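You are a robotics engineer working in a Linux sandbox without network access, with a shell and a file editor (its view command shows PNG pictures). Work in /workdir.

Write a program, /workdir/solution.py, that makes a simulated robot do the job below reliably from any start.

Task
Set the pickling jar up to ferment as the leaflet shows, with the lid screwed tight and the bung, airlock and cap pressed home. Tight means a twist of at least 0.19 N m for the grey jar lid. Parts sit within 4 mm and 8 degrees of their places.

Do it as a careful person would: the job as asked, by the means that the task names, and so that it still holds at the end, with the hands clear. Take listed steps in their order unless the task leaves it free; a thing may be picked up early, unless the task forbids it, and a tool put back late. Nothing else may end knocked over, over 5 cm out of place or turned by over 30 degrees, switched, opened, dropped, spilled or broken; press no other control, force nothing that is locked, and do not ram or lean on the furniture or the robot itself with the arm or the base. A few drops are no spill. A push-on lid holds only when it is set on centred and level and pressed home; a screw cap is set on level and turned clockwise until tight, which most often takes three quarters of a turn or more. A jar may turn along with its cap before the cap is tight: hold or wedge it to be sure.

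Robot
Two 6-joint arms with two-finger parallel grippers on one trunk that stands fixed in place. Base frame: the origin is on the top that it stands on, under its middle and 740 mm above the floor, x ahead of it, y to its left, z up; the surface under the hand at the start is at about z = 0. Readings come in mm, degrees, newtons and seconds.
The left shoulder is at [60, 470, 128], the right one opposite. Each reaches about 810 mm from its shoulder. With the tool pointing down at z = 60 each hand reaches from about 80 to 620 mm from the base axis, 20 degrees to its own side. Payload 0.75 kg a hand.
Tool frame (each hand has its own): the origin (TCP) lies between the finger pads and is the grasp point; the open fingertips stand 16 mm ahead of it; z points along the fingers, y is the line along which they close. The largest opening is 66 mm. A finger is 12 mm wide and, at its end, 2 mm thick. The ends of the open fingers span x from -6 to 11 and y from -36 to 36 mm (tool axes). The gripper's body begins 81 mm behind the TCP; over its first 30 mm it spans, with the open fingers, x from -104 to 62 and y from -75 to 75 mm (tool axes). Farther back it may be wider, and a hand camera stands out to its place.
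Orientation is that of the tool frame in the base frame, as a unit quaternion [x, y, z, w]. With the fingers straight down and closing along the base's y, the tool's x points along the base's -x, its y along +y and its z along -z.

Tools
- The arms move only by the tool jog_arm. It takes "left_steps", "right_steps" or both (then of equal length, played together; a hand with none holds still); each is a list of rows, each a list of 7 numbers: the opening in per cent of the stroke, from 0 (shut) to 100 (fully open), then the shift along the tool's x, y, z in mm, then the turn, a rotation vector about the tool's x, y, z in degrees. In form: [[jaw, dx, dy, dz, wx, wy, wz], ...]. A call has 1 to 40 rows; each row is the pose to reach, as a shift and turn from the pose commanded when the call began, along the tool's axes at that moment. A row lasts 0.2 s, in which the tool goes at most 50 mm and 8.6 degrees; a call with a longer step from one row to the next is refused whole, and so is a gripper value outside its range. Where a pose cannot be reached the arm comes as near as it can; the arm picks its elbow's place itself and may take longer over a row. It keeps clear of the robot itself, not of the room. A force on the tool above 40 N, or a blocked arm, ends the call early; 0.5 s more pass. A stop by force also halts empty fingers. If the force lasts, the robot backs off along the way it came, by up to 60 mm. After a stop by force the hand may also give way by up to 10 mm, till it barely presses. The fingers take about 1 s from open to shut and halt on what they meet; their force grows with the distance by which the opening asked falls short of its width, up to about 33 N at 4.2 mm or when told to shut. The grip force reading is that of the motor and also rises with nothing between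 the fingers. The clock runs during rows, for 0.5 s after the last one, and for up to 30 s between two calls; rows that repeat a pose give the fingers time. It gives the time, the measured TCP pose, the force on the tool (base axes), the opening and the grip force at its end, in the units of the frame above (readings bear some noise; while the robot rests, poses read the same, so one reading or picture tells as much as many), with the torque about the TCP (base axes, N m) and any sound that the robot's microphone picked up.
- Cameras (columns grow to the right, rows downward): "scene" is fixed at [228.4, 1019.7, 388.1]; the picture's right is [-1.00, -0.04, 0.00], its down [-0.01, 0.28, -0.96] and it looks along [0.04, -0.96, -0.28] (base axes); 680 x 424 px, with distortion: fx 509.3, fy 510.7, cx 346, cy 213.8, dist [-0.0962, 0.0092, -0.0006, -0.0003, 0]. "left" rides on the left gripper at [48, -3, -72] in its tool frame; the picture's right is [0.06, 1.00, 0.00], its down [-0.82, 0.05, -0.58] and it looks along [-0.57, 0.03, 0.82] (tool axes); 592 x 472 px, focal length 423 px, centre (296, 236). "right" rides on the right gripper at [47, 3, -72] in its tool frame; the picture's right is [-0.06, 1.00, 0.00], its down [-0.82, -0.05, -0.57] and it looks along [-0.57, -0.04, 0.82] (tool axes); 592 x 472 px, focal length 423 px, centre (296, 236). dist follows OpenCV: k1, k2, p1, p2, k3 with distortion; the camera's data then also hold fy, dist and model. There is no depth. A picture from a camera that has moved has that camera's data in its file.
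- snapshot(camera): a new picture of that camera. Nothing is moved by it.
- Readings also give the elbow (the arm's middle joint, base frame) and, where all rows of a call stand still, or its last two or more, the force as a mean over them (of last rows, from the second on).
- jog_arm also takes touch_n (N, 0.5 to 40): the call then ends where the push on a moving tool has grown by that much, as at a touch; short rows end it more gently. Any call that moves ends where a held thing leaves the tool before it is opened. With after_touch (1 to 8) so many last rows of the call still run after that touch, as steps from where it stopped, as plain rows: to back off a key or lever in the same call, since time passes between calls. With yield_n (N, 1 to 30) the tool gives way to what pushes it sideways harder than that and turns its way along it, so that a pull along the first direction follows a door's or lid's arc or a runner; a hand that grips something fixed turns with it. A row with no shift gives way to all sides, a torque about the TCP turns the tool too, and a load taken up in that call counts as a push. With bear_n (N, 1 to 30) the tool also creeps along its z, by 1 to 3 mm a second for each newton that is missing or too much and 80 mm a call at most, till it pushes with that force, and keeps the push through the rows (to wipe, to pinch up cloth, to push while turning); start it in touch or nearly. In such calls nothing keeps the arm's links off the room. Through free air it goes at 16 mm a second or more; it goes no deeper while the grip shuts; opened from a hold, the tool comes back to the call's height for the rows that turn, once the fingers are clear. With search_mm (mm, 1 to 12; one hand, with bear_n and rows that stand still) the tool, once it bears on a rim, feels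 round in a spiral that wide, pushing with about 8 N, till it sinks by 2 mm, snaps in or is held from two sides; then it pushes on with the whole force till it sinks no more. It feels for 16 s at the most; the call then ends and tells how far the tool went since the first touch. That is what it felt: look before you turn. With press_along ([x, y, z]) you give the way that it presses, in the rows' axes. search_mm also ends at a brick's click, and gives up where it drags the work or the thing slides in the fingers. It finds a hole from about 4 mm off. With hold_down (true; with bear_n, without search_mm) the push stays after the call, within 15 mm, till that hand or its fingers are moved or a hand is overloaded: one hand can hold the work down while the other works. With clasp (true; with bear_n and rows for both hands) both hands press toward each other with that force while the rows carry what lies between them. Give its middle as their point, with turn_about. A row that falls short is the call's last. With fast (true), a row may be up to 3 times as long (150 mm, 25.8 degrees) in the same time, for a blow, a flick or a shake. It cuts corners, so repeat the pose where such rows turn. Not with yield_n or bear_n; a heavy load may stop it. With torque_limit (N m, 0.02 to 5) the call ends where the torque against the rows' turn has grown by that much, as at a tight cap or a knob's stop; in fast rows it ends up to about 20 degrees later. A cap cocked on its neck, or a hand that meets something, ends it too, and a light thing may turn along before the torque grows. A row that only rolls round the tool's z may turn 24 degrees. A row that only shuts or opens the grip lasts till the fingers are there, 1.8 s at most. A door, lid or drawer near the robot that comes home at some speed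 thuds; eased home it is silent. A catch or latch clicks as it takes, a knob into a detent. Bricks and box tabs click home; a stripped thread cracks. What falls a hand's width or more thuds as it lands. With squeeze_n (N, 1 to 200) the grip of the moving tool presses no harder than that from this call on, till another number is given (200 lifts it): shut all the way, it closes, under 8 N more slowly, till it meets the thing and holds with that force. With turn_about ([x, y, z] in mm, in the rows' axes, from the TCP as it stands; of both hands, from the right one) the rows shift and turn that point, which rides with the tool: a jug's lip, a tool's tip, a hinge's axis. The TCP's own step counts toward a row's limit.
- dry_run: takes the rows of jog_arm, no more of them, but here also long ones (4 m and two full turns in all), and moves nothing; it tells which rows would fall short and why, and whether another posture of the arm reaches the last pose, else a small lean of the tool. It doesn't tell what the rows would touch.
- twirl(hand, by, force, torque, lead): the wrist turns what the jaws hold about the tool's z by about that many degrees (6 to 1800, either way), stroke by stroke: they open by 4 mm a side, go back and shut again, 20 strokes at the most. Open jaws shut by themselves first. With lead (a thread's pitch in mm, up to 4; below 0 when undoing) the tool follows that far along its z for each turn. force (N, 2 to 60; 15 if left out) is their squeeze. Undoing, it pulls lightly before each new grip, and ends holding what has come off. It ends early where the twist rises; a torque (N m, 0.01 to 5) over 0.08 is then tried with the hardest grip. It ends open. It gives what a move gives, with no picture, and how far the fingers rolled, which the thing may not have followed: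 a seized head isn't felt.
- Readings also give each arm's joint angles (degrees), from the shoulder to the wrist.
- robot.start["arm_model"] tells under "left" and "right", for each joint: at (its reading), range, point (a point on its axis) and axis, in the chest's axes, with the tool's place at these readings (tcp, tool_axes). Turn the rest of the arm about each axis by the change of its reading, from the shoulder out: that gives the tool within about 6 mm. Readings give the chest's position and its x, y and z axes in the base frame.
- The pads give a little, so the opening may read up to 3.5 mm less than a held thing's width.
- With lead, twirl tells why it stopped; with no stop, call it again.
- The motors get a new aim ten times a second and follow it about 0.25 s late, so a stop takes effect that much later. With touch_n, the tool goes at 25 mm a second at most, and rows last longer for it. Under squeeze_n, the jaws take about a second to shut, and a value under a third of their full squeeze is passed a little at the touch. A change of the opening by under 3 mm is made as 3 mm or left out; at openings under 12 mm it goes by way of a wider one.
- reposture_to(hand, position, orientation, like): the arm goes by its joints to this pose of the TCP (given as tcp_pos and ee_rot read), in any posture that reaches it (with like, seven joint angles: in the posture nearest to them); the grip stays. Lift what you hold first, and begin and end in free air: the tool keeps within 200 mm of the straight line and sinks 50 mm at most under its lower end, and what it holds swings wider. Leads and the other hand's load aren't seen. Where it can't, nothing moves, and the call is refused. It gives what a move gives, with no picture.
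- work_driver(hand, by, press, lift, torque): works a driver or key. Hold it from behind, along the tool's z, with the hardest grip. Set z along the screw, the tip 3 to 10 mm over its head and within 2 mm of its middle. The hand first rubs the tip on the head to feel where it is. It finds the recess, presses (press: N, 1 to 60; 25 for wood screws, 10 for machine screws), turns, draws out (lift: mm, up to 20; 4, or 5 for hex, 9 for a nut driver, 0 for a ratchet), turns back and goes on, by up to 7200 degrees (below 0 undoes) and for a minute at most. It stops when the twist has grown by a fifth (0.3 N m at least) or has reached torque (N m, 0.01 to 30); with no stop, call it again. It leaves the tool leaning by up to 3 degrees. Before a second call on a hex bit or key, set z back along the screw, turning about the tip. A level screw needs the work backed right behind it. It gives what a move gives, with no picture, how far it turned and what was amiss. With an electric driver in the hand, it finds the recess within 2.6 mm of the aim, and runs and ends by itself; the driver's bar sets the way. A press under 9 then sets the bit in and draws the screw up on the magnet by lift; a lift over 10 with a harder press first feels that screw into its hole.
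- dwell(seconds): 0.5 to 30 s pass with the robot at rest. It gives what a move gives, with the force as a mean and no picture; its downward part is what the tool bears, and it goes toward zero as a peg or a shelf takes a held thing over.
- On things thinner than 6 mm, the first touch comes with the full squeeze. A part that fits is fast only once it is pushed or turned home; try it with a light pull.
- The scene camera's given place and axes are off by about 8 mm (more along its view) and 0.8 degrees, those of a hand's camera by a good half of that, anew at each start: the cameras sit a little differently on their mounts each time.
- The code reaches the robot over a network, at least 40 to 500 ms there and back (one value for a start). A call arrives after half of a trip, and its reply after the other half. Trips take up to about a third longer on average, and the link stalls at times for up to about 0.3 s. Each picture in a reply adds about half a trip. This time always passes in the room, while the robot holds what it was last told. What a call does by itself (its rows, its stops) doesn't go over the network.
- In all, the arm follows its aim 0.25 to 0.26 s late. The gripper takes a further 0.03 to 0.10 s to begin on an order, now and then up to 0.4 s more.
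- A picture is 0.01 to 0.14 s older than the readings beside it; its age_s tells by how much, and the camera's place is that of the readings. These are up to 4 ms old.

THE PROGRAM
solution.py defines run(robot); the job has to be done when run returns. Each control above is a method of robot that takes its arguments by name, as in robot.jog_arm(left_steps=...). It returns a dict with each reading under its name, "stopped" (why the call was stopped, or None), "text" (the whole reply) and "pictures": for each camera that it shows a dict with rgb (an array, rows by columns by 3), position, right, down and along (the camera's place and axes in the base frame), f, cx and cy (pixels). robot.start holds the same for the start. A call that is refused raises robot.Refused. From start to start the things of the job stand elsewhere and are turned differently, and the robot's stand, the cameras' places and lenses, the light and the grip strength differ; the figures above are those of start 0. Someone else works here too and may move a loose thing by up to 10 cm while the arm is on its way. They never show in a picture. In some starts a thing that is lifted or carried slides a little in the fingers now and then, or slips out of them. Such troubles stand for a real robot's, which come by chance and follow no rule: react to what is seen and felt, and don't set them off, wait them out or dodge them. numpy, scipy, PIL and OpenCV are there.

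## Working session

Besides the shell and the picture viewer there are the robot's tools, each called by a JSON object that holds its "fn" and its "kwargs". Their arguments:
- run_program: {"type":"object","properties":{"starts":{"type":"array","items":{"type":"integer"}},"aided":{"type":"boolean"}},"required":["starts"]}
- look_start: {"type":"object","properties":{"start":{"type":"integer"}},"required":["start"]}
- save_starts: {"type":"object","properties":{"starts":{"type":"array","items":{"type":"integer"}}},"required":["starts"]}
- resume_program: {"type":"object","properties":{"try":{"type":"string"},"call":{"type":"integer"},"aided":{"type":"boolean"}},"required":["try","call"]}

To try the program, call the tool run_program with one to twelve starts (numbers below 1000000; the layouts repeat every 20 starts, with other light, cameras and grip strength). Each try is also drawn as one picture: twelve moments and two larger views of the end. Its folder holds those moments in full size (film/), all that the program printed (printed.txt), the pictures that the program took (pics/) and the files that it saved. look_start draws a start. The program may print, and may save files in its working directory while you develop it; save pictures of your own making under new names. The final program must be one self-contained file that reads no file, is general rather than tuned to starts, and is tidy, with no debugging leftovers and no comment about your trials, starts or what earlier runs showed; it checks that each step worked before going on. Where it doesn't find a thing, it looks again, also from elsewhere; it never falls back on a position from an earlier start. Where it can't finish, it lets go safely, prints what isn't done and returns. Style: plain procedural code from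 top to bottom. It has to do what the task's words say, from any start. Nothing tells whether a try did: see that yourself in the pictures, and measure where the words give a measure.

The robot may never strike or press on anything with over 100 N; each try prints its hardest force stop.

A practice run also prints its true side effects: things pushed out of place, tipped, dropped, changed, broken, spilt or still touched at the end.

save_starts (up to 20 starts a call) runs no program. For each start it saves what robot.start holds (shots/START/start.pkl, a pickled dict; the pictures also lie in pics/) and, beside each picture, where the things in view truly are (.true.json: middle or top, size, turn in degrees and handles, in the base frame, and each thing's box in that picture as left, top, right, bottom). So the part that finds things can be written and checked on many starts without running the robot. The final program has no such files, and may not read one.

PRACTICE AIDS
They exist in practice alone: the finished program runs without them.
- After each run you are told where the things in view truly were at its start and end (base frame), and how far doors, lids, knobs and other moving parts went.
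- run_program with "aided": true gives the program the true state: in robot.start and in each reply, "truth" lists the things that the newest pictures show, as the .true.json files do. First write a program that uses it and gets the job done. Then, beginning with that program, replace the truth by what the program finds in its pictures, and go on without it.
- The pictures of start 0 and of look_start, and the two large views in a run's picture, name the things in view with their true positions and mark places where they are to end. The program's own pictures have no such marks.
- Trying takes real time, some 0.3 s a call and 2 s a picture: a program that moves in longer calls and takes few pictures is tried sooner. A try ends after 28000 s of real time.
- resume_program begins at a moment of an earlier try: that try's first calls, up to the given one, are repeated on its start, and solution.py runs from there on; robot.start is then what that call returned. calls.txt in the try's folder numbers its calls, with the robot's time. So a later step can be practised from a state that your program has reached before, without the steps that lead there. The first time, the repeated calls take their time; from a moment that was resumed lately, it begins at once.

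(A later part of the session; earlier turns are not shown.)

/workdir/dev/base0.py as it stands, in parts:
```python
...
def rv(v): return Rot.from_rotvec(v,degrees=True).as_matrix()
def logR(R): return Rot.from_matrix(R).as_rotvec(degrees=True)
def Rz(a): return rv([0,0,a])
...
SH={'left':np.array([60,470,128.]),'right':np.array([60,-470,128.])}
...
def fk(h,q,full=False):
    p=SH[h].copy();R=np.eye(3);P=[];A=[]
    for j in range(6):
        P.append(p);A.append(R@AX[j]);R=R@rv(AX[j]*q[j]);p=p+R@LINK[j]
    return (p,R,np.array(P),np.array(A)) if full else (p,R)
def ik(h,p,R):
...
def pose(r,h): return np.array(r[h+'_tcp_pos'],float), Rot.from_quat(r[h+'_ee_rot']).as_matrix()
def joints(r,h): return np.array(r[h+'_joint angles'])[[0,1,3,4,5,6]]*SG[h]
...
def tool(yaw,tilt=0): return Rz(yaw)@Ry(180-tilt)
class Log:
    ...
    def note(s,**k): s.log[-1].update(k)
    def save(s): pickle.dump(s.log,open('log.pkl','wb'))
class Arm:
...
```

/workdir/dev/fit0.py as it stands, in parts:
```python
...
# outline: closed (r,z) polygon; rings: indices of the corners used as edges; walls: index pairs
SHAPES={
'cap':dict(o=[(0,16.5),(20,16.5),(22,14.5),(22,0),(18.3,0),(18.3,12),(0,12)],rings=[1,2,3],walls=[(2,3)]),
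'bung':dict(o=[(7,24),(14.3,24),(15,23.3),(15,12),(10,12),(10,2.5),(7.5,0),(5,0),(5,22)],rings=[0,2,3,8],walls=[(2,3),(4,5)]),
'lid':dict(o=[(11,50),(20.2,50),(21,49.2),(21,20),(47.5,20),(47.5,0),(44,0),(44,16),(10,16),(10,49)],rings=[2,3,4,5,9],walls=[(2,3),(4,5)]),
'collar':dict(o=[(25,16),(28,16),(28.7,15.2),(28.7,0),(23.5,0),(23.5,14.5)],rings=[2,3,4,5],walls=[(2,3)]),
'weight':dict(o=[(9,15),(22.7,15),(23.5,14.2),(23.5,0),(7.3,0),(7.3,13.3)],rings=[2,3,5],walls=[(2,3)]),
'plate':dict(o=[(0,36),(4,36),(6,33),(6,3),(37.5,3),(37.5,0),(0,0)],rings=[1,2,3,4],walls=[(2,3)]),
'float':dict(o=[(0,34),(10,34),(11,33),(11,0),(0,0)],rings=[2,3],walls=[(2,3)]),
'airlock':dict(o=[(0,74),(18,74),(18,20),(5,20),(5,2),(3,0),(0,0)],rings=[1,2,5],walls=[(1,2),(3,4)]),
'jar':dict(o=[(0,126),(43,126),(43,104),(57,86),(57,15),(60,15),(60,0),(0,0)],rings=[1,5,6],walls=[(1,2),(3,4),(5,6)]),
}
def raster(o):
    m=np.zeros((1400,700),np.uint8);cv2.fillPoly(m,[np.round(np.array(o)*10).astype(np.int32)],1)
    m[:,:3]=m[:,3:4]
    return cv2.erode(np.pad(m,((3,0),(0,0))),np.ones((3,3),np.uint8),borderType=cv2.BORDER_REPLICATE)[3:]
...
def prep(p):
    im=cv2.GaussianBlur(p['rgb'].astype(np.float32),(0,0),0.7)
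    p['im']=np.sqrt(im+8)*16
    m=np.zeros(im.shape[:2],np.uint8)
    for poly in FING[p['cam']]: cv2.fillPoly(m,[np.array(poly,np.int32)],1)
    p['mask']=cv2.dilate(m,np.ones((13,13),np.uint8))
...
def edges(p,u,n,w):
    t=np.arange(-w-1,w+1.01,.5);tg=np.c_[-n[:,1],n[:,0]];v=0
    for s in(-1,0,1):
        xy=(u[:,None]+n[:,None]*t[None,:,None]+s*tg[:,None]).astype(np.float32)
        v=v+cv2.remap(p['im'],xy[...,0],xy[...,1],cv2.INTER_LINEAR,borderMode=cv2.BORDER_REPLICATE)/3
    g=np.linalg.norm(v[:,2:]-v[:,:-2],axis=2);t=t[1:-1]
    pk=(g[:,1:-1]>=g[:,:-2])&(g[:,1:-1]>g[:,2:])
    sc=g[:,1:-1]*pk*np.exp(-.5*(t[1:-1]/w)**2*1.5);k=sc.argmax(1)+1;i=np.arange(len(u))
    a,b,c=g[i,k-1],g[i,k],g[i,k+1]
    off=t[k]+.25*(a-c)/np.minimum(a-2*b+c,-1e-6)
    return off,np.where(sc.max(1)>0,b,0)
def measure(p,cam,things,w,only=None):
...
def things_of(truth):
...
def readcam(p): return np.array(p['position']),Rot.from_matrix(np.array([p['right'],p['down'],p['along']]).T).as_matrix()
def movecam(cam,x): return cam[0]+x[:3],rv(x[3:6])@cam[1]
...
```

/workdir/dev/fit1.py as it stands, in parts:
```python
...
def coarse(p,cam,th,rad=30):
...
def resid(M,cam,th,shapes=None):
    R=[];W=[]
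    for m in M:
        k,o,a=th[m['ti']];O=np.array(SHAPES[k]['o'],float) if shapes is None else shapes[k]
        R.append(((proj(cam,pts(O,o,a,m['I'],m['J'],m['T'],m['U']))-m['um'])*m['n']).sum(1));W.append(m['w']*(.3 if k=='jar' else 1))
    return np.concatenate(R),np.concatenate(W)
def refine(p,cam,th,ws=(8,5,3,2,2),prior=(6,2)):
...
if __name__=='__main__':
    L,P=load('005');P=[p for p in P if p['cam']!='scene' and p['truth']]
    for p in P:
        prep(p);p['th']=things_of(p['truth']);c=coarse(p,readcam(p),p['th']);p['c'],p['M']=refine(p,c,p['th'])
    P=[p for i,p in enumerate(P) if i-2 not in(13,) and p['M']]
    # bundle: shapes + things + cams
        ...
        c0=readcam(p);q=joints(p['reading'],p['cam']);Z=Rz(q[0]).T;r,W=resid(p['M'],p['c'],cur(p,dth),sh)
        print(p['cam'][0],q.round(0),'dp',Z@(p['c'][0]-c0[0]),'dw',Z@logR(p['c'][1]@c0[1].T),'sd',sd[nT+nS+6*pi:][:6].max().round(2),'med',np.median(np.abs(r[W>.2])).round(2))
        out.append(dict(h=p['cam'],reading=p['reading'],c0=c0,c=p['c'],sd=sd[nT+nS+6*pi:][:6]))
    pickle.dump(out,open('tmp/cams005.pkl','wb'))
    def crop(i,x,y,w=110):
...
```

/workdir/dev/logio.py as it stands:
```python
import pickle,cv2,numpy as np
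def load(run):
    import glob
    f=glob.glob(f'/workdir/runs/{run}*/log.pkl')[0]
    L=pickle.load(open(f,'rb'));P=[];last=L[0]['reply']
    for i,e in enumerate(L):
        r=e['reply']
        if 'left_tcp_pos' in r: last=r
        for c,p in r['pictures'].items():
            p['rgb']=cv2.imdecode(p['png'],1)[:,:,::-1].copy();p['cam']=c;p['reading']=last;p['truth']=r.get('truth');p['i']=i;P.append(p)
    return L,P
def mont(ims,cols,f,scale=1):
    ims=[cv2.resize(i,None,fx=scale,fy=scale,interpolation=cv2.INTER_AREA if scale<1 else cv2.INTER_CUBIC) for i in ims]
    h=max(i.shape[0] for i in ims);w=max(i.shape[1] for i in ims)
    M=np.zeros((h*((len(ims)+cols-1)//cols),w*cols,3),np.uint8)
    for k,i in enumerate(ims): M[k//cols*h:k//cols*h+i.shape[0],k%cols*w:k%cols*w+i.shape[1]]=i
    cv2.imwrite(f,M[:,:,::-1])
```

```bash
cd /workdir; python3 - <<'E'
import re
s=open('dev/fit0.py').read()
a=s.index('SHAPES={');b=s.index('def raster')
s=s[:a]+'''SHAPES={
'cap':dict(o=[(0,16.3),(20,16.3),(21.9,14.4),(21.9,0),(18.3,0),(18.3,12),(0,12)],rings=[1,2,3],walls=[(2,3)]),
'bung':dict(o=[(6.5,24),(14.2,24),(14.9,23.1),(14.9,12.3),(9.4,12.3),(9.4,2.5),(7.5,0),(4.9,0),(4.9,22.4)],rings=[0,2,3,8],walls=[(2,3),(4,5)]),
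'lid':dict(o=[(11,50),(21.2,50),(22,49.1),(22,20),(47.7,19.2),(47.7,0),(44,0),(44,16),(10.2,16),(10.2,48.8)],rings=[2,3,4,5,9],walls=[(2,3),(4,5)]),
'collar':dict(o=[(24.5,16),(28,16),(28.7,14.9),(28.7,0),(23,0),(23,14.2)],rings=[2,3,4,5],walls=[(2,3)]),
'weight':dict(o=[(9,15),(22.9,15),(23.7,14),(23.7,0),(7.3,0),(7.3,13)],rings=[2,3,5],walls=[(2,3)]),
'plate':dict(o=[(0,36),(4.3,36),(6.3,33),(6.3,3.7),(37.6,3.7),(37.6,0),(0,0)],rings=[1,2,3,4],walls=[(2,3)]),
'float':dict(o=[(0,34),(10,34),(11,33),(11,0),(0,0)],rings=[2,3],walls=[(2,3)]),
'airlock':dict(o=[(0,74),(18,74),(18,18),(4.7,18),(4.7,2),(3,0),(0,0)],rings=[1,2,5],walls=[(1,2),(3,4)]),
'jar':dict(o=[(0,126),(43,126),(43,104),(57,86),(57,19),(60,19),(60,0),(0,0)],rings=[1,5,6],walls=[(1,2),(3,4),(5,6)]),
}
'''+s[b:]
s=s.replace("p['im']=np.sqrt(im+8)*16","p['im']=im")
s=s.replace("return off,np.where(sc.max(1)>0,b,0)","return off,np.where(sc.max(1)>0,b,0)*8/np.sqrt(v[i,k+1].mean(1)+8)")
open('dev/fit0.py','w').write(s)
s=open('dev/fit1.py').read()
s=s.replace("L,P=load('005');P=[p for p in P if p['cam']!='scene' and p['truth']]","RUN=sys.argv[1];L,P=load(RUN);P=[p for p in P if p['cam']!='scene' and p['truth']]")
s=s.replace("P=[p for i,p in enumerate(P) if i-2 not in(13,) and p['M']]","P=[p for i,p in enumerate(P) if (RUN!='005' or i-2 not in(13,)) and p['M']]")
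s=s.replace("pickle.dump(out,open('tmp/cams005.pkl','wb'))","pickle.dump(out,open(f'tmp/cams{RUN}.pkl','wb'));sys.exit()")
s=s.replace("        print(p['cam'][0]","        if len(sys.argv)>2: print(p['cam'][0]").replace("out.append(dict(","out.append(dict(i=p['i'],")
s=s.replace("c=coarse(p,readcam(p),p['th'])","c=coarse(p,readcam(p),p['th'],40)")
open('dev/fit1.py','w').write(s)
E
python3 dev/fit1.py 005; python3 dev/fit1.py 006_start14; python3 dev/fit1.py 006_start17; python3 dev/fit1.py 006_start5 v | sort -s -k1,1
```

```text
cap [(1, 20.1, 16.1), (2, 21.8, 14.4), (3, 21.8, 0.0)]
bung [(0, 6.5, 24.3), (2, 14.9, 23.2), (3, 14.8, 12.8), (4, 9.6, 12.3), (5, 9.6, 2.5), (8, 5.0, 22.5)]
lid [(2, 21.9, 49.1), (3, 21.9, 19.9), (4, 47.8, 19.0), (5, 47.7, 0.0), (9, 10.3, 48.9)]
collar [(2, 28.8, 14.6), (3, 28.7, 0.0), (4, 23.3, 0.0), (5, 22.7, 13.9)]
weight [(2, 24.0, 13.4), (3, 23.9, 0.0), (5, 7.3, 12.7)]
plate [(1, 4.6, 36.0), (2, 6.5, 32.9), (3, 6.4, 3.9), (4, 37.6, 3.9)]
float [(2, 11.0, 32.8), (3, 10.8, 0.0)]
airlock [(1, 18.0, 73.7), (2, 18.0, 18.1), (3, 4.6, 18.0), (4, 4.6, 2.0), (5, 2.9, 0.0)]
jar [(1, 43.0, 125.9), (2, 43.0, 104.0), (3, 57.0, 86.0), (4, 57.0, 19.0), (5, 59.9, 19.5), (6, 59.7, 0.0)]
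[[ 0.13 -0.18  0.23 -0.14  0.09  0.2  -0.23 -0.12 -0.28  0.25  0.06]
 [-0.04  0.05  0.05  0.07  0.    0.13 -0.19 -0.29  0.13  0.16 -0.02]
 [ 0.    0.    0.    0.   -0.    0.    0.    0.    0.21  0.    0.  ]]
cap [(1, 21.6, 14.1), (2, 21.6, 14.0), (3, 21.6, 0.0)]
bung [(0, 5.1, 23.2), (2, 14.7, 23.5), (3, 14.7, 12.0), (4, 9.6, 12.3), (5, 9.7, 2.5), (8, 5.0, 23.1)]
lid [(2, 21.6, 48.8), (3, 21.7, 19.4), (4, 47.4, 19.6), (5, 47.5, 0.0), (9, 10.5, 47.9)]
collar [(2, 28.6, 15.3), (3, 28.7, 0.0), (4, 23.6, 0.0), (5, 22.9, 14.2)]
weight [(2, 23.9, 13.9), (3, 23.7, 0.0), (5, 7.0, 13.0)]
plate [(1, 4.4, 35.4), (2, 6.5, 32.3), (3, 6.5, 3.4), (4, 37.9, 3.2)]
float [(2, 10.6, 32.9), (3, 10.6, 0.0)]
airlock [(1, 18.1, 74.2), (2, 18.1, 18.5), (3, 4.2, 18.0), (4, 4.2, 2.0), (5, 3.0, 0.0)]
jar [(1, 43.1, 125.3), (2, 43.0, 104.0), (3, 57.3, 86.0), (4, 57.3, 19.0), (5, 58.7, 17.3), (6, 59.0, 0.0)]
[[ 0.63  0.35 -0.52 -0.16  0.06 -0.5   0.43 -0.39  0.15 -0.13]
 [-0.44  0.15  0.06  0.57 -0.09  0.41 -0.01 -0.12 -0.11 -0.39]
 [ 0.    0.    0.    0.    0.    0.    0.    0.   -0.36  0.  ]]
cap [(1, 20.6, 16.5), (2, 21.8, 14.1), (3, 21.7, 0.0)]
bung [(0, 4.8, 22.0), (2, 14.7, 22.6), (3, 14.7, 11.9), (4, 9.4, 12.3), (5, 9.4, 2.5), (8, 4.8, 22.0)]
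lid [(2, 21.4, 48.8), (3, 21.8, 19.4), (4, 47.2, 19.2), (5, 47.7, 0.0), (9, 10.6, 48.6)]
collar [(2, 28.8, 14.2), (3, 28.7, 0.0), (4, 23.5, 0.0), (5, 22.8, 13.6)]
weight [(2, 24.0, 13.9), (3, 23.8, 0.0), (5, 7.1, 12.9)]
plate [(1, 4.5, 35.5), (2, 6.4, 32.4), (3, 6.3, 3.5), (4, 37.8, 3.5)]
float [(2, 10.7, 32.1), (3, 10.6, 0.0)]
airlock [(1, 18.7, 74.1), (2, 18.7, 18.6), (3, 5.1, 18.0), (4, 5.1, 2.0), (5, 4.9, 0.0)]
jar [(1, 43.0, 125.5), (2, 43.0, 104.0), (3, 57.0, 86.0), (4, 57.0, 19.0), (5, 58.6, 17.7), (6, 58.7, 0.0)]
[[-0.1   0.35 -0.71  0.7  -0.17 -0.07 -0.29 -0.02 -0.3   0.35]
 [ 0.28 -0.27 -0.22 -0.3   0.02  0.35  0.29  0.1   0.03 -0.29]
 [ 0.   -0.    0.    0.    0.    0.    0.    0.    2.6   0.  ]]
 [ 0.49  0.11 -0.66 -0.25  0.04 -0.27  0.39 -0.34  0.    0.16]
 [ 0.    0.    0.    0.    0.   -0.   -0.    0.   -0.21  0.  ]]
[[ 0.03  0.17  0.59 -0.44 -0.45 -0.05 -0.03  0.14 -0.42  0.2 ]
airlock [(1, 18.4, 73.8), (2, 18.4, 19.4), (3, 4.6, 18.0), (4, 4.6, 2.0), (5, 5.5, 0.0)]
bung [(0, 5.1, 22.6), (2, 14.7, 23.5), (3, 14.7, 12.1), (4, 9.4, 12.3), (5, 9.4, 2.5), (8, 5.1, 22.6)]
cap [(1, 21.9, 14.7), (2, 21.8, 14.7), (3, 21.5, 0.0)]
collar [(2, 28.7, 15.2), (3, 28.7, 0.0), (4, 23.5, 0.0), (5, 23.0, 14.0)]
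float [(2, 10.6, 33.0), (3, 10.7, 0.0)]
jar [(1, 42.9, 126.5), (2, 42.9, 104.0), (3, 57.0, 86.0), (4, 57.0, 19.0), (5, 58.8, 17.9), (6, 58.8, 0.0)]
l [-50.  10.  74.  -0.  97. -50.] dp [-1.98  9.01  6.45] dw [-3.47  3.89 -2.42] sd 1.49 med 0.18
l [ -50.    4.   76.   -0.  101. -100.] dp [0.86 5.84 0.32] dw [-3.    3.81 -1.04] sd 3.34 med 0.3
l [-49.   4.  77.  -0. 101. -50.] dp [-4.06  8.3   6.09] dw [-3.36  3.51 -2.67] sd 1.29 med 0.18
l [-49.   4.  77.  -0. 101.  -0.] dp [-3.47 10.27  5.08] dw [-3.09  3.4  -2.68] sd 0.87 med 0.19
l [-49.   4.  77.  -0. 101.  50.] dp [-0.96 11.37  2.01] dw [-3.06  3.2  -2.69] sd 0.6 med 0.2
l [-49.   4.  77.   0. 101. 100.] dp [-0.1   9.45 -1.26] dw [-3.11  2.87 -2.64] sd 1.13 med 0.15
l [-49.   3.  77.  -0. 100. 160.] dp [ 0.37 -0.56  0.06] dw [-1.27  2.73 -0.24] sd 2.44 med 0.23
l [-47. -12.  99.  -0.  93.   0.] dp [-2.63  9.91  5.27] dw [-3.36  3.45 -2.3 ] sd 0.56 med 0.2
l [-46. -12. 100.  -0.  93.   0.] dp [-3.11  9.17  4.69] dw [-3.23  3.35 -2.29] sd 0.63 med 0.2
l [-47. -13. 100.  -0.  93.   0.] dp [-2.65  9.59  5.56] dw [-3.28  3.47 -2.34] sd 0.58 med 0.18
l [-46. -12. 100.  -0.  93.   0.] dp [-2.9   9.76  4.88] dw [-3.35  3.41 -2.3 ] sd 0.58 med 0.2
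l [-46. -14. 100.  -0.  93.   0.] dp [-3.29  8.85  4.96] dw [-3.15  3.39 -2.38] sd 0.57 med 0.2
l [-46. -14. 101.  -0.  93.  -0.] dp [-2.77  9.25  5.25] dw [-3.29  3.45 -2.33] sd 0.55 med 0.2
l [-46. -14.  99.  -0.  93.   0.] dp [-2.98  9.03  4.81] dw [-3.12  3.4  -2.38] sd 0.55 med 0.17
l [-46. -14. 100.  -0.  93.   0.] dp [-3.19  9.39  4.81] dw [-3.22  3.41 -2.37] sd 0.58 med 0.17
l [-46. -14. 100.  -0.  93.  -0.] dp [-2.93  9.11  5.11] dw [-3.19  3.39 -2.35] sd 0.54 med 0.17
l [-46. -14. 100.  -0.  93.  -0.] dp [-2.94  9.26  5.07] dw [-3.25  3.41 -2.36] sd 0.56 med 0.2
l [-47. -14. 100.  -0.  93.  -0.] dp [-3.04  9.3   4.72] dw [-3.16  3.39 -2.36] sd 0.57 med 0.17
l [-46. -14. 100.  -0.  93.  -0.] dp [-3.18  9.06  4.93] dw [-3.18  3.39 -2.34] sd 0.58 med 0.19
l [-46. -14. 100.  -0.  93.  -0.] dp [-2.84  9.13  5.35] dw [-3.23  3.45 -2.34] sd 0.59 med 0.2
l [-57. -37. 122.   0.  95.  -0.] dp [-5.4   7.6   4.61] dw [-3.23  3.19 -2.39] sd 0.49 med 0.21
l [-45.  18.  64.  -0.  97.   0.] dp [-18.45   0.09  -5.44] dw [-1.8   0.5  -1.26] sd 1.16 med 0.56
l [-47.   3.  86.   0.  62. 150.] dp [ 2.23  9.49 -3.62] dw [-1.92  2.94 -2.01] sd 0.37 med 0.2
l [-68.   3.  84.   0.  94. -60.] dp [-10.08  12.56   6.86] dw [-4.97  2.28 -1.36] sd 0.82 med 0.51
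l [-34.  -2.  95. -26.  86.  78.] dp [1.78 8.21 1.44] dw [-2.95  1.39 -2.94] sd 0.42 med 0.23
l [-63.  -3.  96.  27.  85. -48.] dp [-8.49  7.82  2.09] dw [-3.35  4.34 -0.32] sd 1.88 med 0.26
l [-49.  -3.  76.   0. 118.  -0.] dp [-2.67 10.36  6.24] dw [-3.47  3.36 -3.05] sd 0.57 med 0.15
l [-51. -15. 106.  -0.  40. 160.] dp [ 2.95 11.22 -4.16] dw [-1.26  2.91 -1.44] sd 0.66 med 0.17
lid [(2, 21.6, 48.8), (3, 21.9, 19.7), (4, 47.3, 19.5), (5, 47.8, 0.0), (9, 10.6, 48.7)]
plate [(1, 4.4, 36.2), (2, 6.3, 32.7), (3, 6.2, 3.9), (4, 37.7, 4.1)]
r [51. 15. 67.  0. 99. 51.] dp [-5.4  -4.72 -1.44] dw [ 2.84 -2.93  2.15] sd 0.87 med 0.25
r [ 50.   4.  77.   0. 100. 100.] dp [-8.7   5.86  3.11] dw [ 2.86 -2.7   0.79] sd 1.76 med 0.22
r [ 50.   3.  77.   0. 100.  50.] dp [-5.21 -3.87 -2.03] dw [ 2.62 -2.91  2.18] sd 1.23 med 0.25
r [ 50.   3.  77.   0. 100.   0.] dp [ 2.6  -4.09 -4.12] dw [ 2.51 -3.14  2.17] sd 0.78 med 0.19
r [ 50.   3.  77.   0. 100. -50.] dp [ 7.98  2.48 -4.75] dw [ 2.56 -3.34  2.15] sd 0.47 med 0.23
r [  49.    3.   77.    0.  100. -100.] dp [ 3.64 -8.97 -0.61] dw [ 6.17 -2.23 -2.41] sd 0.81 med 0.52
r [  49.    3.   77.    0.  100. -160.] dp [ 1.51  9.09 -2.69] dw [ 2.44 -2.1  -0.55] sd 2.83 med 0.63
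r [ 46. -12. 100.   0.  93.  -0.] dp [ 2.79 -3.24 -4.79] dw [ 2.58 -3.11  1.93] sd 0.56 med 0.17
r [ 47. -12. 100.   0.  93.   0.] dp [ 2.66 -3.13 -4.65] dw [ 2.6  -3.13  1.91] sd 0.56 med 0.18
r [ 46. -12. 100.   0.  93.  -0.] dp [ 2.51 -3.22 -4.92] dw [ 2.57 -3.11  1.9 ] sd 0.56 med 0.18
r [ 46. -12. 100.   0.  93.   0.] dp [ 2.77 -3.45 -4.76] dw [ 2.64 -3.09  1.92] sd 0.56 med 0.2
r [ 46. -14. 100.   0.  93.   0.] dp [ 2.6  -3.52 -4.18] dw [ 2.56 -3.07  1.98] sd 0.57 med 0.21
r [ 46. -14. 101.   0.  93.   0.] dp [ 2.59 -3.36 -4.61] dw [ 2.56 -3.1   1.97] sd 0.57 med 0.21
r [ 46. -14.  99.   0.  93.   0.] dp [ 2.85 -3.05 -4.64] dw [ 2.5  -3.09  1.99] sd 0.55 med 0.16
r [ 46. -14. 100.   0.  93.  -0.] dp [ 2.79 -3.25 -4.69] dw [ 2.52 -3.13  1.94] sd 0.55 med 0.19
r [ 46. -14. 100.   0.  93.  -0.] dp [ 2.86 -3.79 -4.47] dw [ 2.63 -3.06  1.98] sd 0.54 med 0.19
r [ 46. -14. 100.   0.  93.  -0.] dp [ 2.83 -3.56 -4.38] dw [ 2.56 -3.09  2.  ] sd 0.57 med 0.21
r [ 46. -14. 100.   0.  93.  -0.] dp [ 2.96 -3.5  -4.18] dw [ 2.56 -3.08  1.99] sd 0.55 med 0.22
r [ 46. -14. 100.   0.  93.  -0.] dp [ 2.57 -3.17 -4.76] dw [ 2.49 -3.12  1.95] sd 0.55 med 0.15
r [ 46. -14. 100.   0.  93.  -0.] dp [ 2.96 -3.17 -4.64] dw [ 2.53 -3.11  1.95] sd 0.56 med 0.18
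r [ 58. -37. 122.   0.  95.   0.] dp [ 3.12 -0.36 -4.29] dw [ 2.63 -3.26  2.06] sd 0.44 med 0.2
r [45. 19. 64.  0. 97. -0.] dp [ 2.16 -3.85 -4.34] dw [ 2.32 -3.06  2.  ] sd 0.8 med 0.23
r [  47.    2.   87.    0.   61. -150.] dp [4.27 4.6  3.89] dw [ 3.16 -2.27  0.84] sd 0.51 med 0.63
r [68.  2. 84. -0. 94. 60.] dp [-4.85  0.15 -0.22] dw [ 2.71 -3.2   1.94] sd 0.39 med 0.19
r [ 34.  -3.  96.  27.  85. -78.] dp [14.09  5.35 10.12] dw [ 2.29 -2.08 -0.23] sd 0.65 med 0.57
r [ 63.  -3.  97. -27.  85.  48.] dp [-2.1   2.72 -0.67] dw [ 2.8  -2.2   0.77] sd 5.32 med 0.37
r [ 49.  -3.  76.  -0. 118.   0.] dp [ 0.47 -4.39 -7.1 ] dw [ 2.89 -3.27  2.39] sd 0.74 med 0.24
r [  51.  -16.  107.   -0.   39. -160.] dp [-2.74 12.3   6.19] dw [ 0.93 -3.19  1.11] sd 0.51 med 0.21
weight [(2, 23.9, 14.5), (3, 23.5, 0.0), (5, 7.2, 13.7)]
```

```bash
cd /workdir; sed -i "s/out.append(dict(i=p\['i'\],/out.append(dict(i=p['i'],med=np.median(np.abs(r[W>.2])),/" dev/fit1.py; for r in 005 006_start5 006_start14 006_start17; do python3 dev/fit1.py $r >/dev/null; done; cat > dev/an3.py <<'E'
import sys;sys.path.insert(0,'/workdir/dev')
from base0 import *
from scipy.optimize import least_squares
for run in ('006_start5','006_start14','006_start17'):
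  D=pickle.load(open(f'tmp/cams{run}.pkl','rb'))
  for h in SH:
    E=[d for d in D if d['h']==h and d['med']<.28 and d['sd'].max()<1.6]
    print(run,h,len(E))
    last=None
    for d in E:
        p,R=pose(d['reading'],h);q=joints(d['reading'],h);dR=d['c'][1]@d['c0'][1].T
        pt=d['c'][0]+dR@(p-d['c0'][0])
        if last is not None and np.abs(q-last).max()<3: continue
        last=q
        if run!='006_start17':print('  ',q.round(0),'dtcp',pt-p,'dw',logR(dR),'mount',R.T@(d['c0'][0]-p))
E
python3 dev/an3.py
```

```text
006_start5 left 23
   [-50.  10.  74.  -0.  97. -50.] dtcp [-0.9   6.48  2.62] dw [ 0.79  5.15 -2.42] mount [ 46.78  -2.02 -72.15]
   [-49.   4.  77.  -0. 101. -50.] dtcp [-2.45  7.08  2.45] dw [ 0.48  4.83 -2.67] mount [ 47.17  -1.75 -71.56]
   [-49.   4.  77.  -0. 101.  -0.] dtcp [-1.95  8.73  2.48] dw [ 0.57  4.56 -2.68] mount [ 47.93  -1.76 -71.7 ]
   [-49.   4.  77.  -0. 101.  50.] dtcp [0.26 9.14 2.4 ] dw [ 0.44  4.41 -2.69] mount [ 48.59  -2.45 -71.64]
   [-49.   4.  77.   0. 101. 100.] dtcp [0.72 8.42 1.88] dw [ 0.16  4.23 -2.64] mount [ 48.57  -3.53 -71.82]
   [-47. -12.  99.  -0.  93.   0.] dtcp [-2.16  7.78  2.65] dw [ 0.2   4.81 -2.3 ] mount [ 47.9   -1.96 -71.99]
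   [-57. -37. 122.   0.  95.  -0.] dtcp [-3.78  8.82  2.05] dw [ 0.95  4.43 -2.39] mount [ 48.05  -1.7  -71.86]
   [-47.   3.  86.   0.  62. 150.] dtcp [ 2.95  6.85 -2.54] dw [ 0.83  3.41 -2.01] mount [ 47.72  -3.92 -71.9 ]
   [-34.  -2.  95. -26.  86.  78.] dtcp [0.44 6.13 4.95] dw [-1.67  2.8  -2.94] mount [ 48.03  -2.9  -72.29]
   [-49.  -3.  76.   0. 118.  -0.] dtcp [-2.06  8.14  4.46] dw [ 0.29  4.82 -3.05] mount [ 48.37  -1.27 -72.83]
   [-51. -15. 106.  -0.  40. 160.] dtcp [ 5.8  6.9 -4.9] dw [ 1.46  2.82 -1.44] mount [ 47.51  -3.6  -72.07]
006_start5 right 22
   [51. 15. 67.  0. 99. 51.] dtcp [-0.18 -0.27 -1.74] dw [4.07 0.38 2.15] mount [ 47.87   2.68 -71.75]
   [ 50.   3.  77.   0. 100.  50.] dtcp [-0.55  0.29 -2.13] dw [3.91 0.1  2.18] mount [ 48.12   2.64 -72.03]
   [ 50.   3.  77.   0. 100.   0.] dtcp [ 3.57  5.57 -1.48] dw [ 4.01 -0.13  2.17] mount [ 48.22   3.38 -72.06]
   [ 50.   3.  77.   0. 100. -50.] dtcp [ 1.71 12.66 -1.14] dw [ 4.2  -0.22  2.15] mount [ 47.7    3.54 -72.1 ]
   [ 46. -12. 100.   0.  93.  -0.] dtcp [ 3.42  5.97 -2.12] dw [ 4.03 -0.27  1.93] mount [ 48.32   3.33 -72.2 ]
   [ 58. -37. 122.   0.  95.   0.] dtcp [-0.11  8.55 -1.46] dw [4.16 0.47 2.06] mount [ 48.09   3.29 -72.03]
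   [45. 19. 64.  0. 97. -0.] dtcp [ 3.68  4.74 -1.69] dw [ 3.8  -0.53  2.  ] mount [ 48.07   3.12 -72.1 ]
   [68.  2. 84. -0. 94. 60.] dtcp [-3.83  2.22 -0.84] dw [3.99 1.29 1.94] mount [ 48.34   2.57 -72.  ]
   [ 49.  -3.  76.  -0. 118.   0.] dtcp [ 2.41  4.53 -5.05] dw [4.36 0.07 2.39] mount [ 48.56   2.5  -72.35]
   [  51.  -16.  107.   -0.   39. -160.] dtcp [-10.12   9.98   8.09] dw [ 3.06 -1.3   1.11] mount [ 47.27   2.38 -72.42]
006_start14 left 16
   [-50.   8.  76.  -0.  97. -50.] dtcp [-2.35 -3.83 -2.77] dw [-2.63  0.64 -0.13] mount [ 46.87  -2.42 -72.05]
   [ -50.    4.   76.   -0.  100. -100.] dtcp [-3.82 -2.46 -2.07] dw [-2.92  0.58 -0.29] mount [ 46.65  -3.47 -72.02]
   [-50.   4.  77.   0. 100. -50.] dtcp [-2.16 -3.31 -2.46] dw [-2.68  0.65 -0.25] mount [ 46.94  -2.5  -71.87]
   [-50.   3.  77.   0. 100. 160.] dtcp [-4.12 -4.13 -2.83] dw [-2.79  0.41 -0.28] mount [ 48.11  -3.62 -71.78]
   [-47. -12. 100.   0.  93.   0.] dtcp [-2.53 -5.26 -3.19] dw [-2.57  0.4  -0.04] mount [ 47.34  -1.93 -71.92]
   [-57. -37. 122.   0.  95.  -0.] dtcp [-4.86 -6.82 -3.41] dw [-2.41  0.84 -0.13] mount [ 48.22  -1.88 -71.71]
   [-34.  -2.  96. -27.  85.  78.] dtcp [-0.71 -6.37  0.86] dw [-2.5  -0.26  0.82] mount [ 47.68  -2.25 -72.09]
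   [-50.  -3.  75.   0. 118.  -0.] dtcp [-2.45 -3.46 -4.09] dw [-2.57  0.59 -0.5 ] mount [ 47.31  -2.07 -71.8 ]
006_start14 right 0
006_start17 left 23
006_start17 right 26
```

```bash
cd /workdir; cat > dev/fit2.py <<'E'
import sys;sys.path.insert(0,'/workdir/dev')
from fit1 import *
def info(p,cam,M):
    r,W=resid(M,cam,p['th']);W=W/(1+(r/.5)**2);J=np.array([(resid(M,movecam(cam,np.eye(6)[c]*1e-3),p['th'])[0]-r)/1e-3 for c in range(6)]).T
    return J.T@(J*W[:,None]),np.median(np.abs(r[W>.1]))
def mount(p):
    pt,R=pose(p['reading'],p['cam']);c0=readcam(p);return R.T@(c0[0]-pt),R.T@c0[1]
def modelB(p,x,mt):
    pt,R=pose(p['reading'],p['cam']);R=rv(x[3:6])@R;pt=pt+x[:3]
    return pt+R@(mt[0]+x[6:9]),R@rv(x[9:12])@mt[1]
if __name__=='__main__':
  RUN=sys.argv[1];L,P=load(RUN);P=[p for p in P if p['cam']!='scene' and p['truth']]
  out=[]
  for h in SH:
    Q=[p for p in P if p['cam']==h]
    for p in Q: prep(p);p['th']=things_of(p['truth']);p['c']=coarse(p,readcam(p),p['th'],56)
    m=[mount(p) for p in Q];mt=(np.mean([a for a,b in m],0),Rot.from_matrix([b for a,b in m]).mean().as_matrix())
    for it in range(3):
        for p in Q:
            c0=p['c'];p['position'],p['right'],p['down'],p['along']=c0[0],*c0[1].T
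            p['c'],M=refine(p,c0,p['th'],(8,5,3,2,2) if it<2 else (3,2,1.5),prior=(6,2) if it==0 else (3,1))
            p['H'],p['med']=info(p,p['c'],M) if M else (np.zeros((6,6)),9)
        def res(x):
            r=[x/np.r_[[10]*3,[5]*3,[6]*3,[1]*3]]
            for p in Q:
                if p['med']>.3: continue
                c=modelB(p,x,mt);e=np.r_[p['c'][0]-c[0],logR(p['c'][1]@c[1].T)]
                C=np.linalg.inv(p['H']+1e-4*np.eye(6))+np.diag([2,2,2,.5,.5,.5])**2
                r.append(np.linalg.cholesky(np.linalg.inv(C)).T@e)
            return np.concatenate(r)
        x=least_squares(res,np.zeros(12),loss='cauchy').x
        print(h,it,x,sum(p['med']<.3 for p in Q),len(Q))
        if it<2:
            for p in Q: p['c']=coarse(p,modelB(p,x,mt),p['th'],20)
    out+=[dict(h=h,reading=p['reading'],c=p['c'],H=p['H'],med=p['med'],mt=mt) for p in Q]
  pickle.dump(out,open(f'tmp/cams{RUN}.pkl','wb'))
E
(python3 dev/fit2.py 006_start5; python3 dev/fit2.py 005) > tmp/o1 & (python3 dev/fit2.py 006_start14;  python3 dev/fit2.py 006_start17) > tmp/o2; wait; cat tmp/o1 tmp/o2 | grep ' 2 \['
cat > dev/an3.py <<'E'
import sys;sys.path.insert(0,'/workdir/dev')
from base0 import *
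from scipy.optimize import least_squares
def grav(h,q):
    p,R,P,A=fk(h,q,True);cm=[(P[1]+P[2])/2,(P[2]+P[4])/2,P[4]+R@[-10,0,80]];ms=[.8,.7,.9];own=[1,2,5]
    return np.array([sum(A[j]@np.cross((c-P[j])/1000,[0,0,-9.81*m]) for c,m,o in zip(cm,ms,own) if o>=j) for j in range(6)])
def model(name,d,x):
    h=d['h'];pt,R=pose(d['reading'],h);q=d['q'];mt=d['mt']
    if name=='B': R=rv(x[9:12])@R;pt=pt+x[6:9]
    else:
        dq=x[6:12].copy()
        if 'g' in name: dq+=x[12:18]*d['g']
        p1,R1=fk(h,q+dq)
        if 'b' in name: Rb=rv(x[21:24]);p1=SH[h]+Rb@(p1-SH[h]);R1=Rb@R1
        if 't' in name: p1=p1+x[18:21]
        if 'r' in name: R1=rv(x[24:27])@R1
        pt,R=p1,R1
    return pt+R@(mt[0]+x[:3]),R@rv(x[3:6])@mt[1]
SIG=np.r_[[6]*3,[1]*3,[5]*6,[1]*6,[20]*3,[3]*3,[5]*3]
if __name__=='__main__':
 for run in ('005','006_start5','006_start14','006_start17'):
  D=pickle.load(open(f'tmp/cams{run}.pkl','rb'))
  for h in SH:
    E=[d for d in D if d['h']==h and d['med']<.3]
    for d in E:
        d['q']=ik(h,*pose(d['reading'],h));d['g']=grav(h,d['q'])
        d['L']=np.linalg.cholesky(np.linalg.inv(np.linalg.inv(d['H']+1e-4*np.eye(6))+np.diag([.5,.5,.5,.1,.1,.1])**2)).T
    for name in('B','J','Jg','Jt','Jgt','Jr','Jgtr'):
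        def res(x):
            r=[]
            for d in E:
                c=model(name,d,x);r.append(d['L']@np.r_[d['c'][0]-c[0],logR(d['c'][1]@c[1].T)])
            return np.concatenate(r+[x/SIG])
        s=least_squares(res,np.zeros(27),loss='soft_l1');x=s.x
        print(run,h,len(E),name,round(s.cost),*( (x[:6],x[6:12],x[12:18],x[18:21]) if name=='Jgt' else ()))
E
python3 dev/an3.py
```

```text
left 2 [ 0.74  9.    5.2   0.82  4.29  0.    0.2   1.43  3.26 -0.62  0.4   2.39] 6 28
right 2 [-6.01  7.07 -4.52  4.25 -0.04  0.12 -5.67 -8.63 -2.79  0.2   0.24 -1.84] 10 28
left 2 [-3.44  0.92 -1.52 -0.86 -0.54 -0.16 -4.69 -5.65 -1.46  0.15 -0.18 -1.51] 9 12
right 2 [ 5.05 -3.41 -2.82 -1.58 -0.18  0.7  -1.41  0.   -3.85 -0.26  0.32 -0.31] 12 15
left 2 [-2.26 -3.83 -0.28 -2.68  0.37  1.01 -0.67  0.09  2.67 -0.14  0.27  1.14] 10 28
right 2 [-0.7  -2.66 -1.45 -1.85 -0.72 -0.3  -1.85  1.04 -0.97 -0.97  0.26 -0.38] 5 28
left 2 [ 2.19  5.46  3.5   2.07  0.4  -0.6  -2.87  0.72  6.52  0.22  0.04 -0.97] 11 28
right 2 [ 0.36 -1.3   3.93  1.72  1.67  0.33 -3.02  2.51  0.55  0.83  0.03 -1.31] 6 28
005 left 9 B 30
005 left 9 J 34
005 left 9 Jg 31
005 left 9 Jt 16
005 left 9 Jgt 15 [ 0.07 -2.36 -2.28  0.4   0.79 -0.03] [-0.4  -0.12  0.76  0.64 -2.   -2.03] [ 0.    0.01 -0.16 -0.04 -0.38  0.01] [-4.12  0.87 -1.41]
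005 left 9 Jr 31
005 left 9 Jgtr 12
005 right 12 B 77
005 right 12 J 45
005 right 12 Jg 42
005 right 12 Jt 26
005 right 12 Jgt 25 [-3.33  0.56 -2.79 -0.07  0.03 -0.05] [ 0.21  0.25  0.08 -0.72  1.24 -0.71] [ 0.   -0.03  0.05 -0.42 -0.1   0.02] [ 5.81 -0.45 -0.07]
005 right 12 Jr 43
005 right 12 Jgtr 24
006_start5 left 6 B 71
006_start5 left 6 J 29
006_start5 left 6 Jg 28
006_start5 left 6 Jt 10
006_start5 left 6 Jgt 9 [ 2.06 -1.1  -1.21 -0.23  0.2   0.12] [ 0.83 -0.38  1.47 -2.95  3.03  2.8 ] [ 0.    0.04 -0.3   0.05  0.    0.2 ] [10.14  1.43  0.83]
006_start5 left 6 Jr 16
006_start5 left 6 Jgtr 8
006_start5 right 10 B 62
006_start5 right 10 J 38
006_start5 right 10 Jg 34
006_start5 right 10 Jt 16
006_start5 right 10 Jgt 15 [-5.   -7.32  3.31  0.12  0.23  0.03] [-0.35  0.3  -0.65  2.74 -2.49 -2.12] [-0.    0.02 -0.15 -0.28  0.54 -0.04] [-9.28 -7.58 -3.65]
006_start5 right 10 Jr 29
006_start5 right 10 Jgtr 11
006_start14 left 10 B 54
006_start14 left 10 J 15
006_start14 left 10 Jg 14
006_start14 left 10 Jt 11
006_start14 left 10 Jgt 11 [-0.99  0.    3.58  0.05  0.19  0.02] [ 0.61 -0.48  0.93 -1.96 -1.4   0.57] [ 0.   -0.01 -0.22 -0.    0.18  0.11] [-2.94  0.51 -1.99]
006_start14 left 10 Jr 12
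006_start14 left 10 Jgtr 9
006_start14 right 5 B 44
006_start14 right 5 J 37
006_start14 right 5 Jg 37
006_start14 right 5 Jt 29
006_start14 right 5 Jgt 26 [ 1.23 -0.58 -8.98 -0.95  0.2  -0.03] [-0.87 -5.46  2.43 -1.56 -0.03 -1.21] [-0.    0.29  0.69  0.56  0.06  0.18] [ 9.25 23.17 -7.64]
006_start14 right 5 Jr 32
006_start14 right 5 Jgtr 21
006_start17 left 11 B 62
006_start17 left 11 J 41
006_start17 left 11 Jg 37
006_start17 left 11 Jt 23
006_start17 left 11 Jgt 22 [-2.52  0.74  4.1   0.15  0.06 -0.05] [-0.51 -0.37  0.17  1.07  1.78 -0.79] [0.   0.03 0.03 0.07 0.25 0.09] [ 7.5  -0.63  1.29]
006_start17 left 11 Jr 30
006_start17 left 11 Jgtr 21
006_start17 right 6 B 13
006_start17 right 6 J 16
006_start17 right 6 Jg 16
006_start17 right 6 Jt 12
006_start17 right 6 Jgt 11 [-3.06  2.89  0.59  0.37 -0.07 -0.12] [-0.4  -0.47  1.06  2.13  0.66 -1.55] [ 0.    0.02 -0.38  0.09 -0.21 -0.01] [ 4.45 -3.16 -0.83]
006_start17 right 6 Jr 9
006_start17 right 6 Jgtr 8
```

```bash
cd /workdir; cat > dev/exp4.py <<'E'
def run(robot):
    robot=Log(robot);A=Arm(robot);t0=time.time()
    def goq(Q,hold=1,jaw=100):
        n=1;q0={h:ik(h,*A.cmd[h]) for h in Q}
        for h,q in Q.items():
            PR=[fk(h,q0[h]+(q-q0[h])*t) for t in np.linspace(0,1,11)]
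            n=max(n,int(np.ceil(max(max(np.linalg.norm(a[0]-b[0])/40,np.linalg.norm(logR(a[1].T@b[1]))/8) for a,b in zip(PR,PR[1:]))*10)))
        done=0
        while done<n:
            m=min(n-done,20);k={}
            for h,q in Q.items():
                p0,R0=A.cmd[h];rr=[]
                for i in range(done+1,done+m+1):
                    p,R=fk(h,q0[h]+(q-q0[h])*i/n);rr.append([jaw,*(R0.T@(p-p0)),*logR(R0.T@R)])
                if done+m==n: rr+=[rr[-1]]*hold
                k[h+'_steps']=rr;A.cmd[h]=(p,R)
            r=robot.jog_arm(**k);robot.note(cmds=dict(A.cmd));done+=m
            if r['stopped']: print(r['stopped'])
    try:
        for al,ar in zip((-180,-120,-60,0,55,110),(-110,-55,0,60,120,180)):
            Q={}
            for h,s,a in(('left',1,al),('right',-1,ar)):
                Q[h]=ik(h,np.array([300,s*190,280])+Rz(a)@[50,0,0],tool(a))
            goq(Q)
            for h in SH: robot.snapshot(camera=h)
        if robot.start['left_tcp_pos'][0]>335:
            goq({'left':ik('left',np.array([250,260,230]),tool(-40)),'right':ik('right',np.array([250,-260,230]),tool(40))})
            for jaw in(75,50,25,0,100):
                robot.jog_arm(left_steps=[[jaw,0,0,0,0,0,0]]*3,right_steps=[[jaw,0,0,0,0,0,0]]*3)
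                for h in SH: robot.snapshot(camera=h)
            for yaw in(0,-90):
                goq({'left':ik('left',np.array([300,110,250]),tool(yaw)),'right':ik('right',np.array([270,-100,270]),tool(85,48))})
                robot.snapshot(camera='right')
            for d in ([0,0,0],[10,10,10]):
                p=np.array([250,200,250.])+d;t=time.time()
                r=robot.reposture_to(hand='left',position=list(p),orientation=list(Rot.from_matrix(tool(-40)).as_quat()));print(r['text'][:330],time.time()-t)
    finally: robot.save();print(time.time()-t0)
E
cat dev/base0.py dev/exp4.py > solution.py
```

```text
(no output)
```

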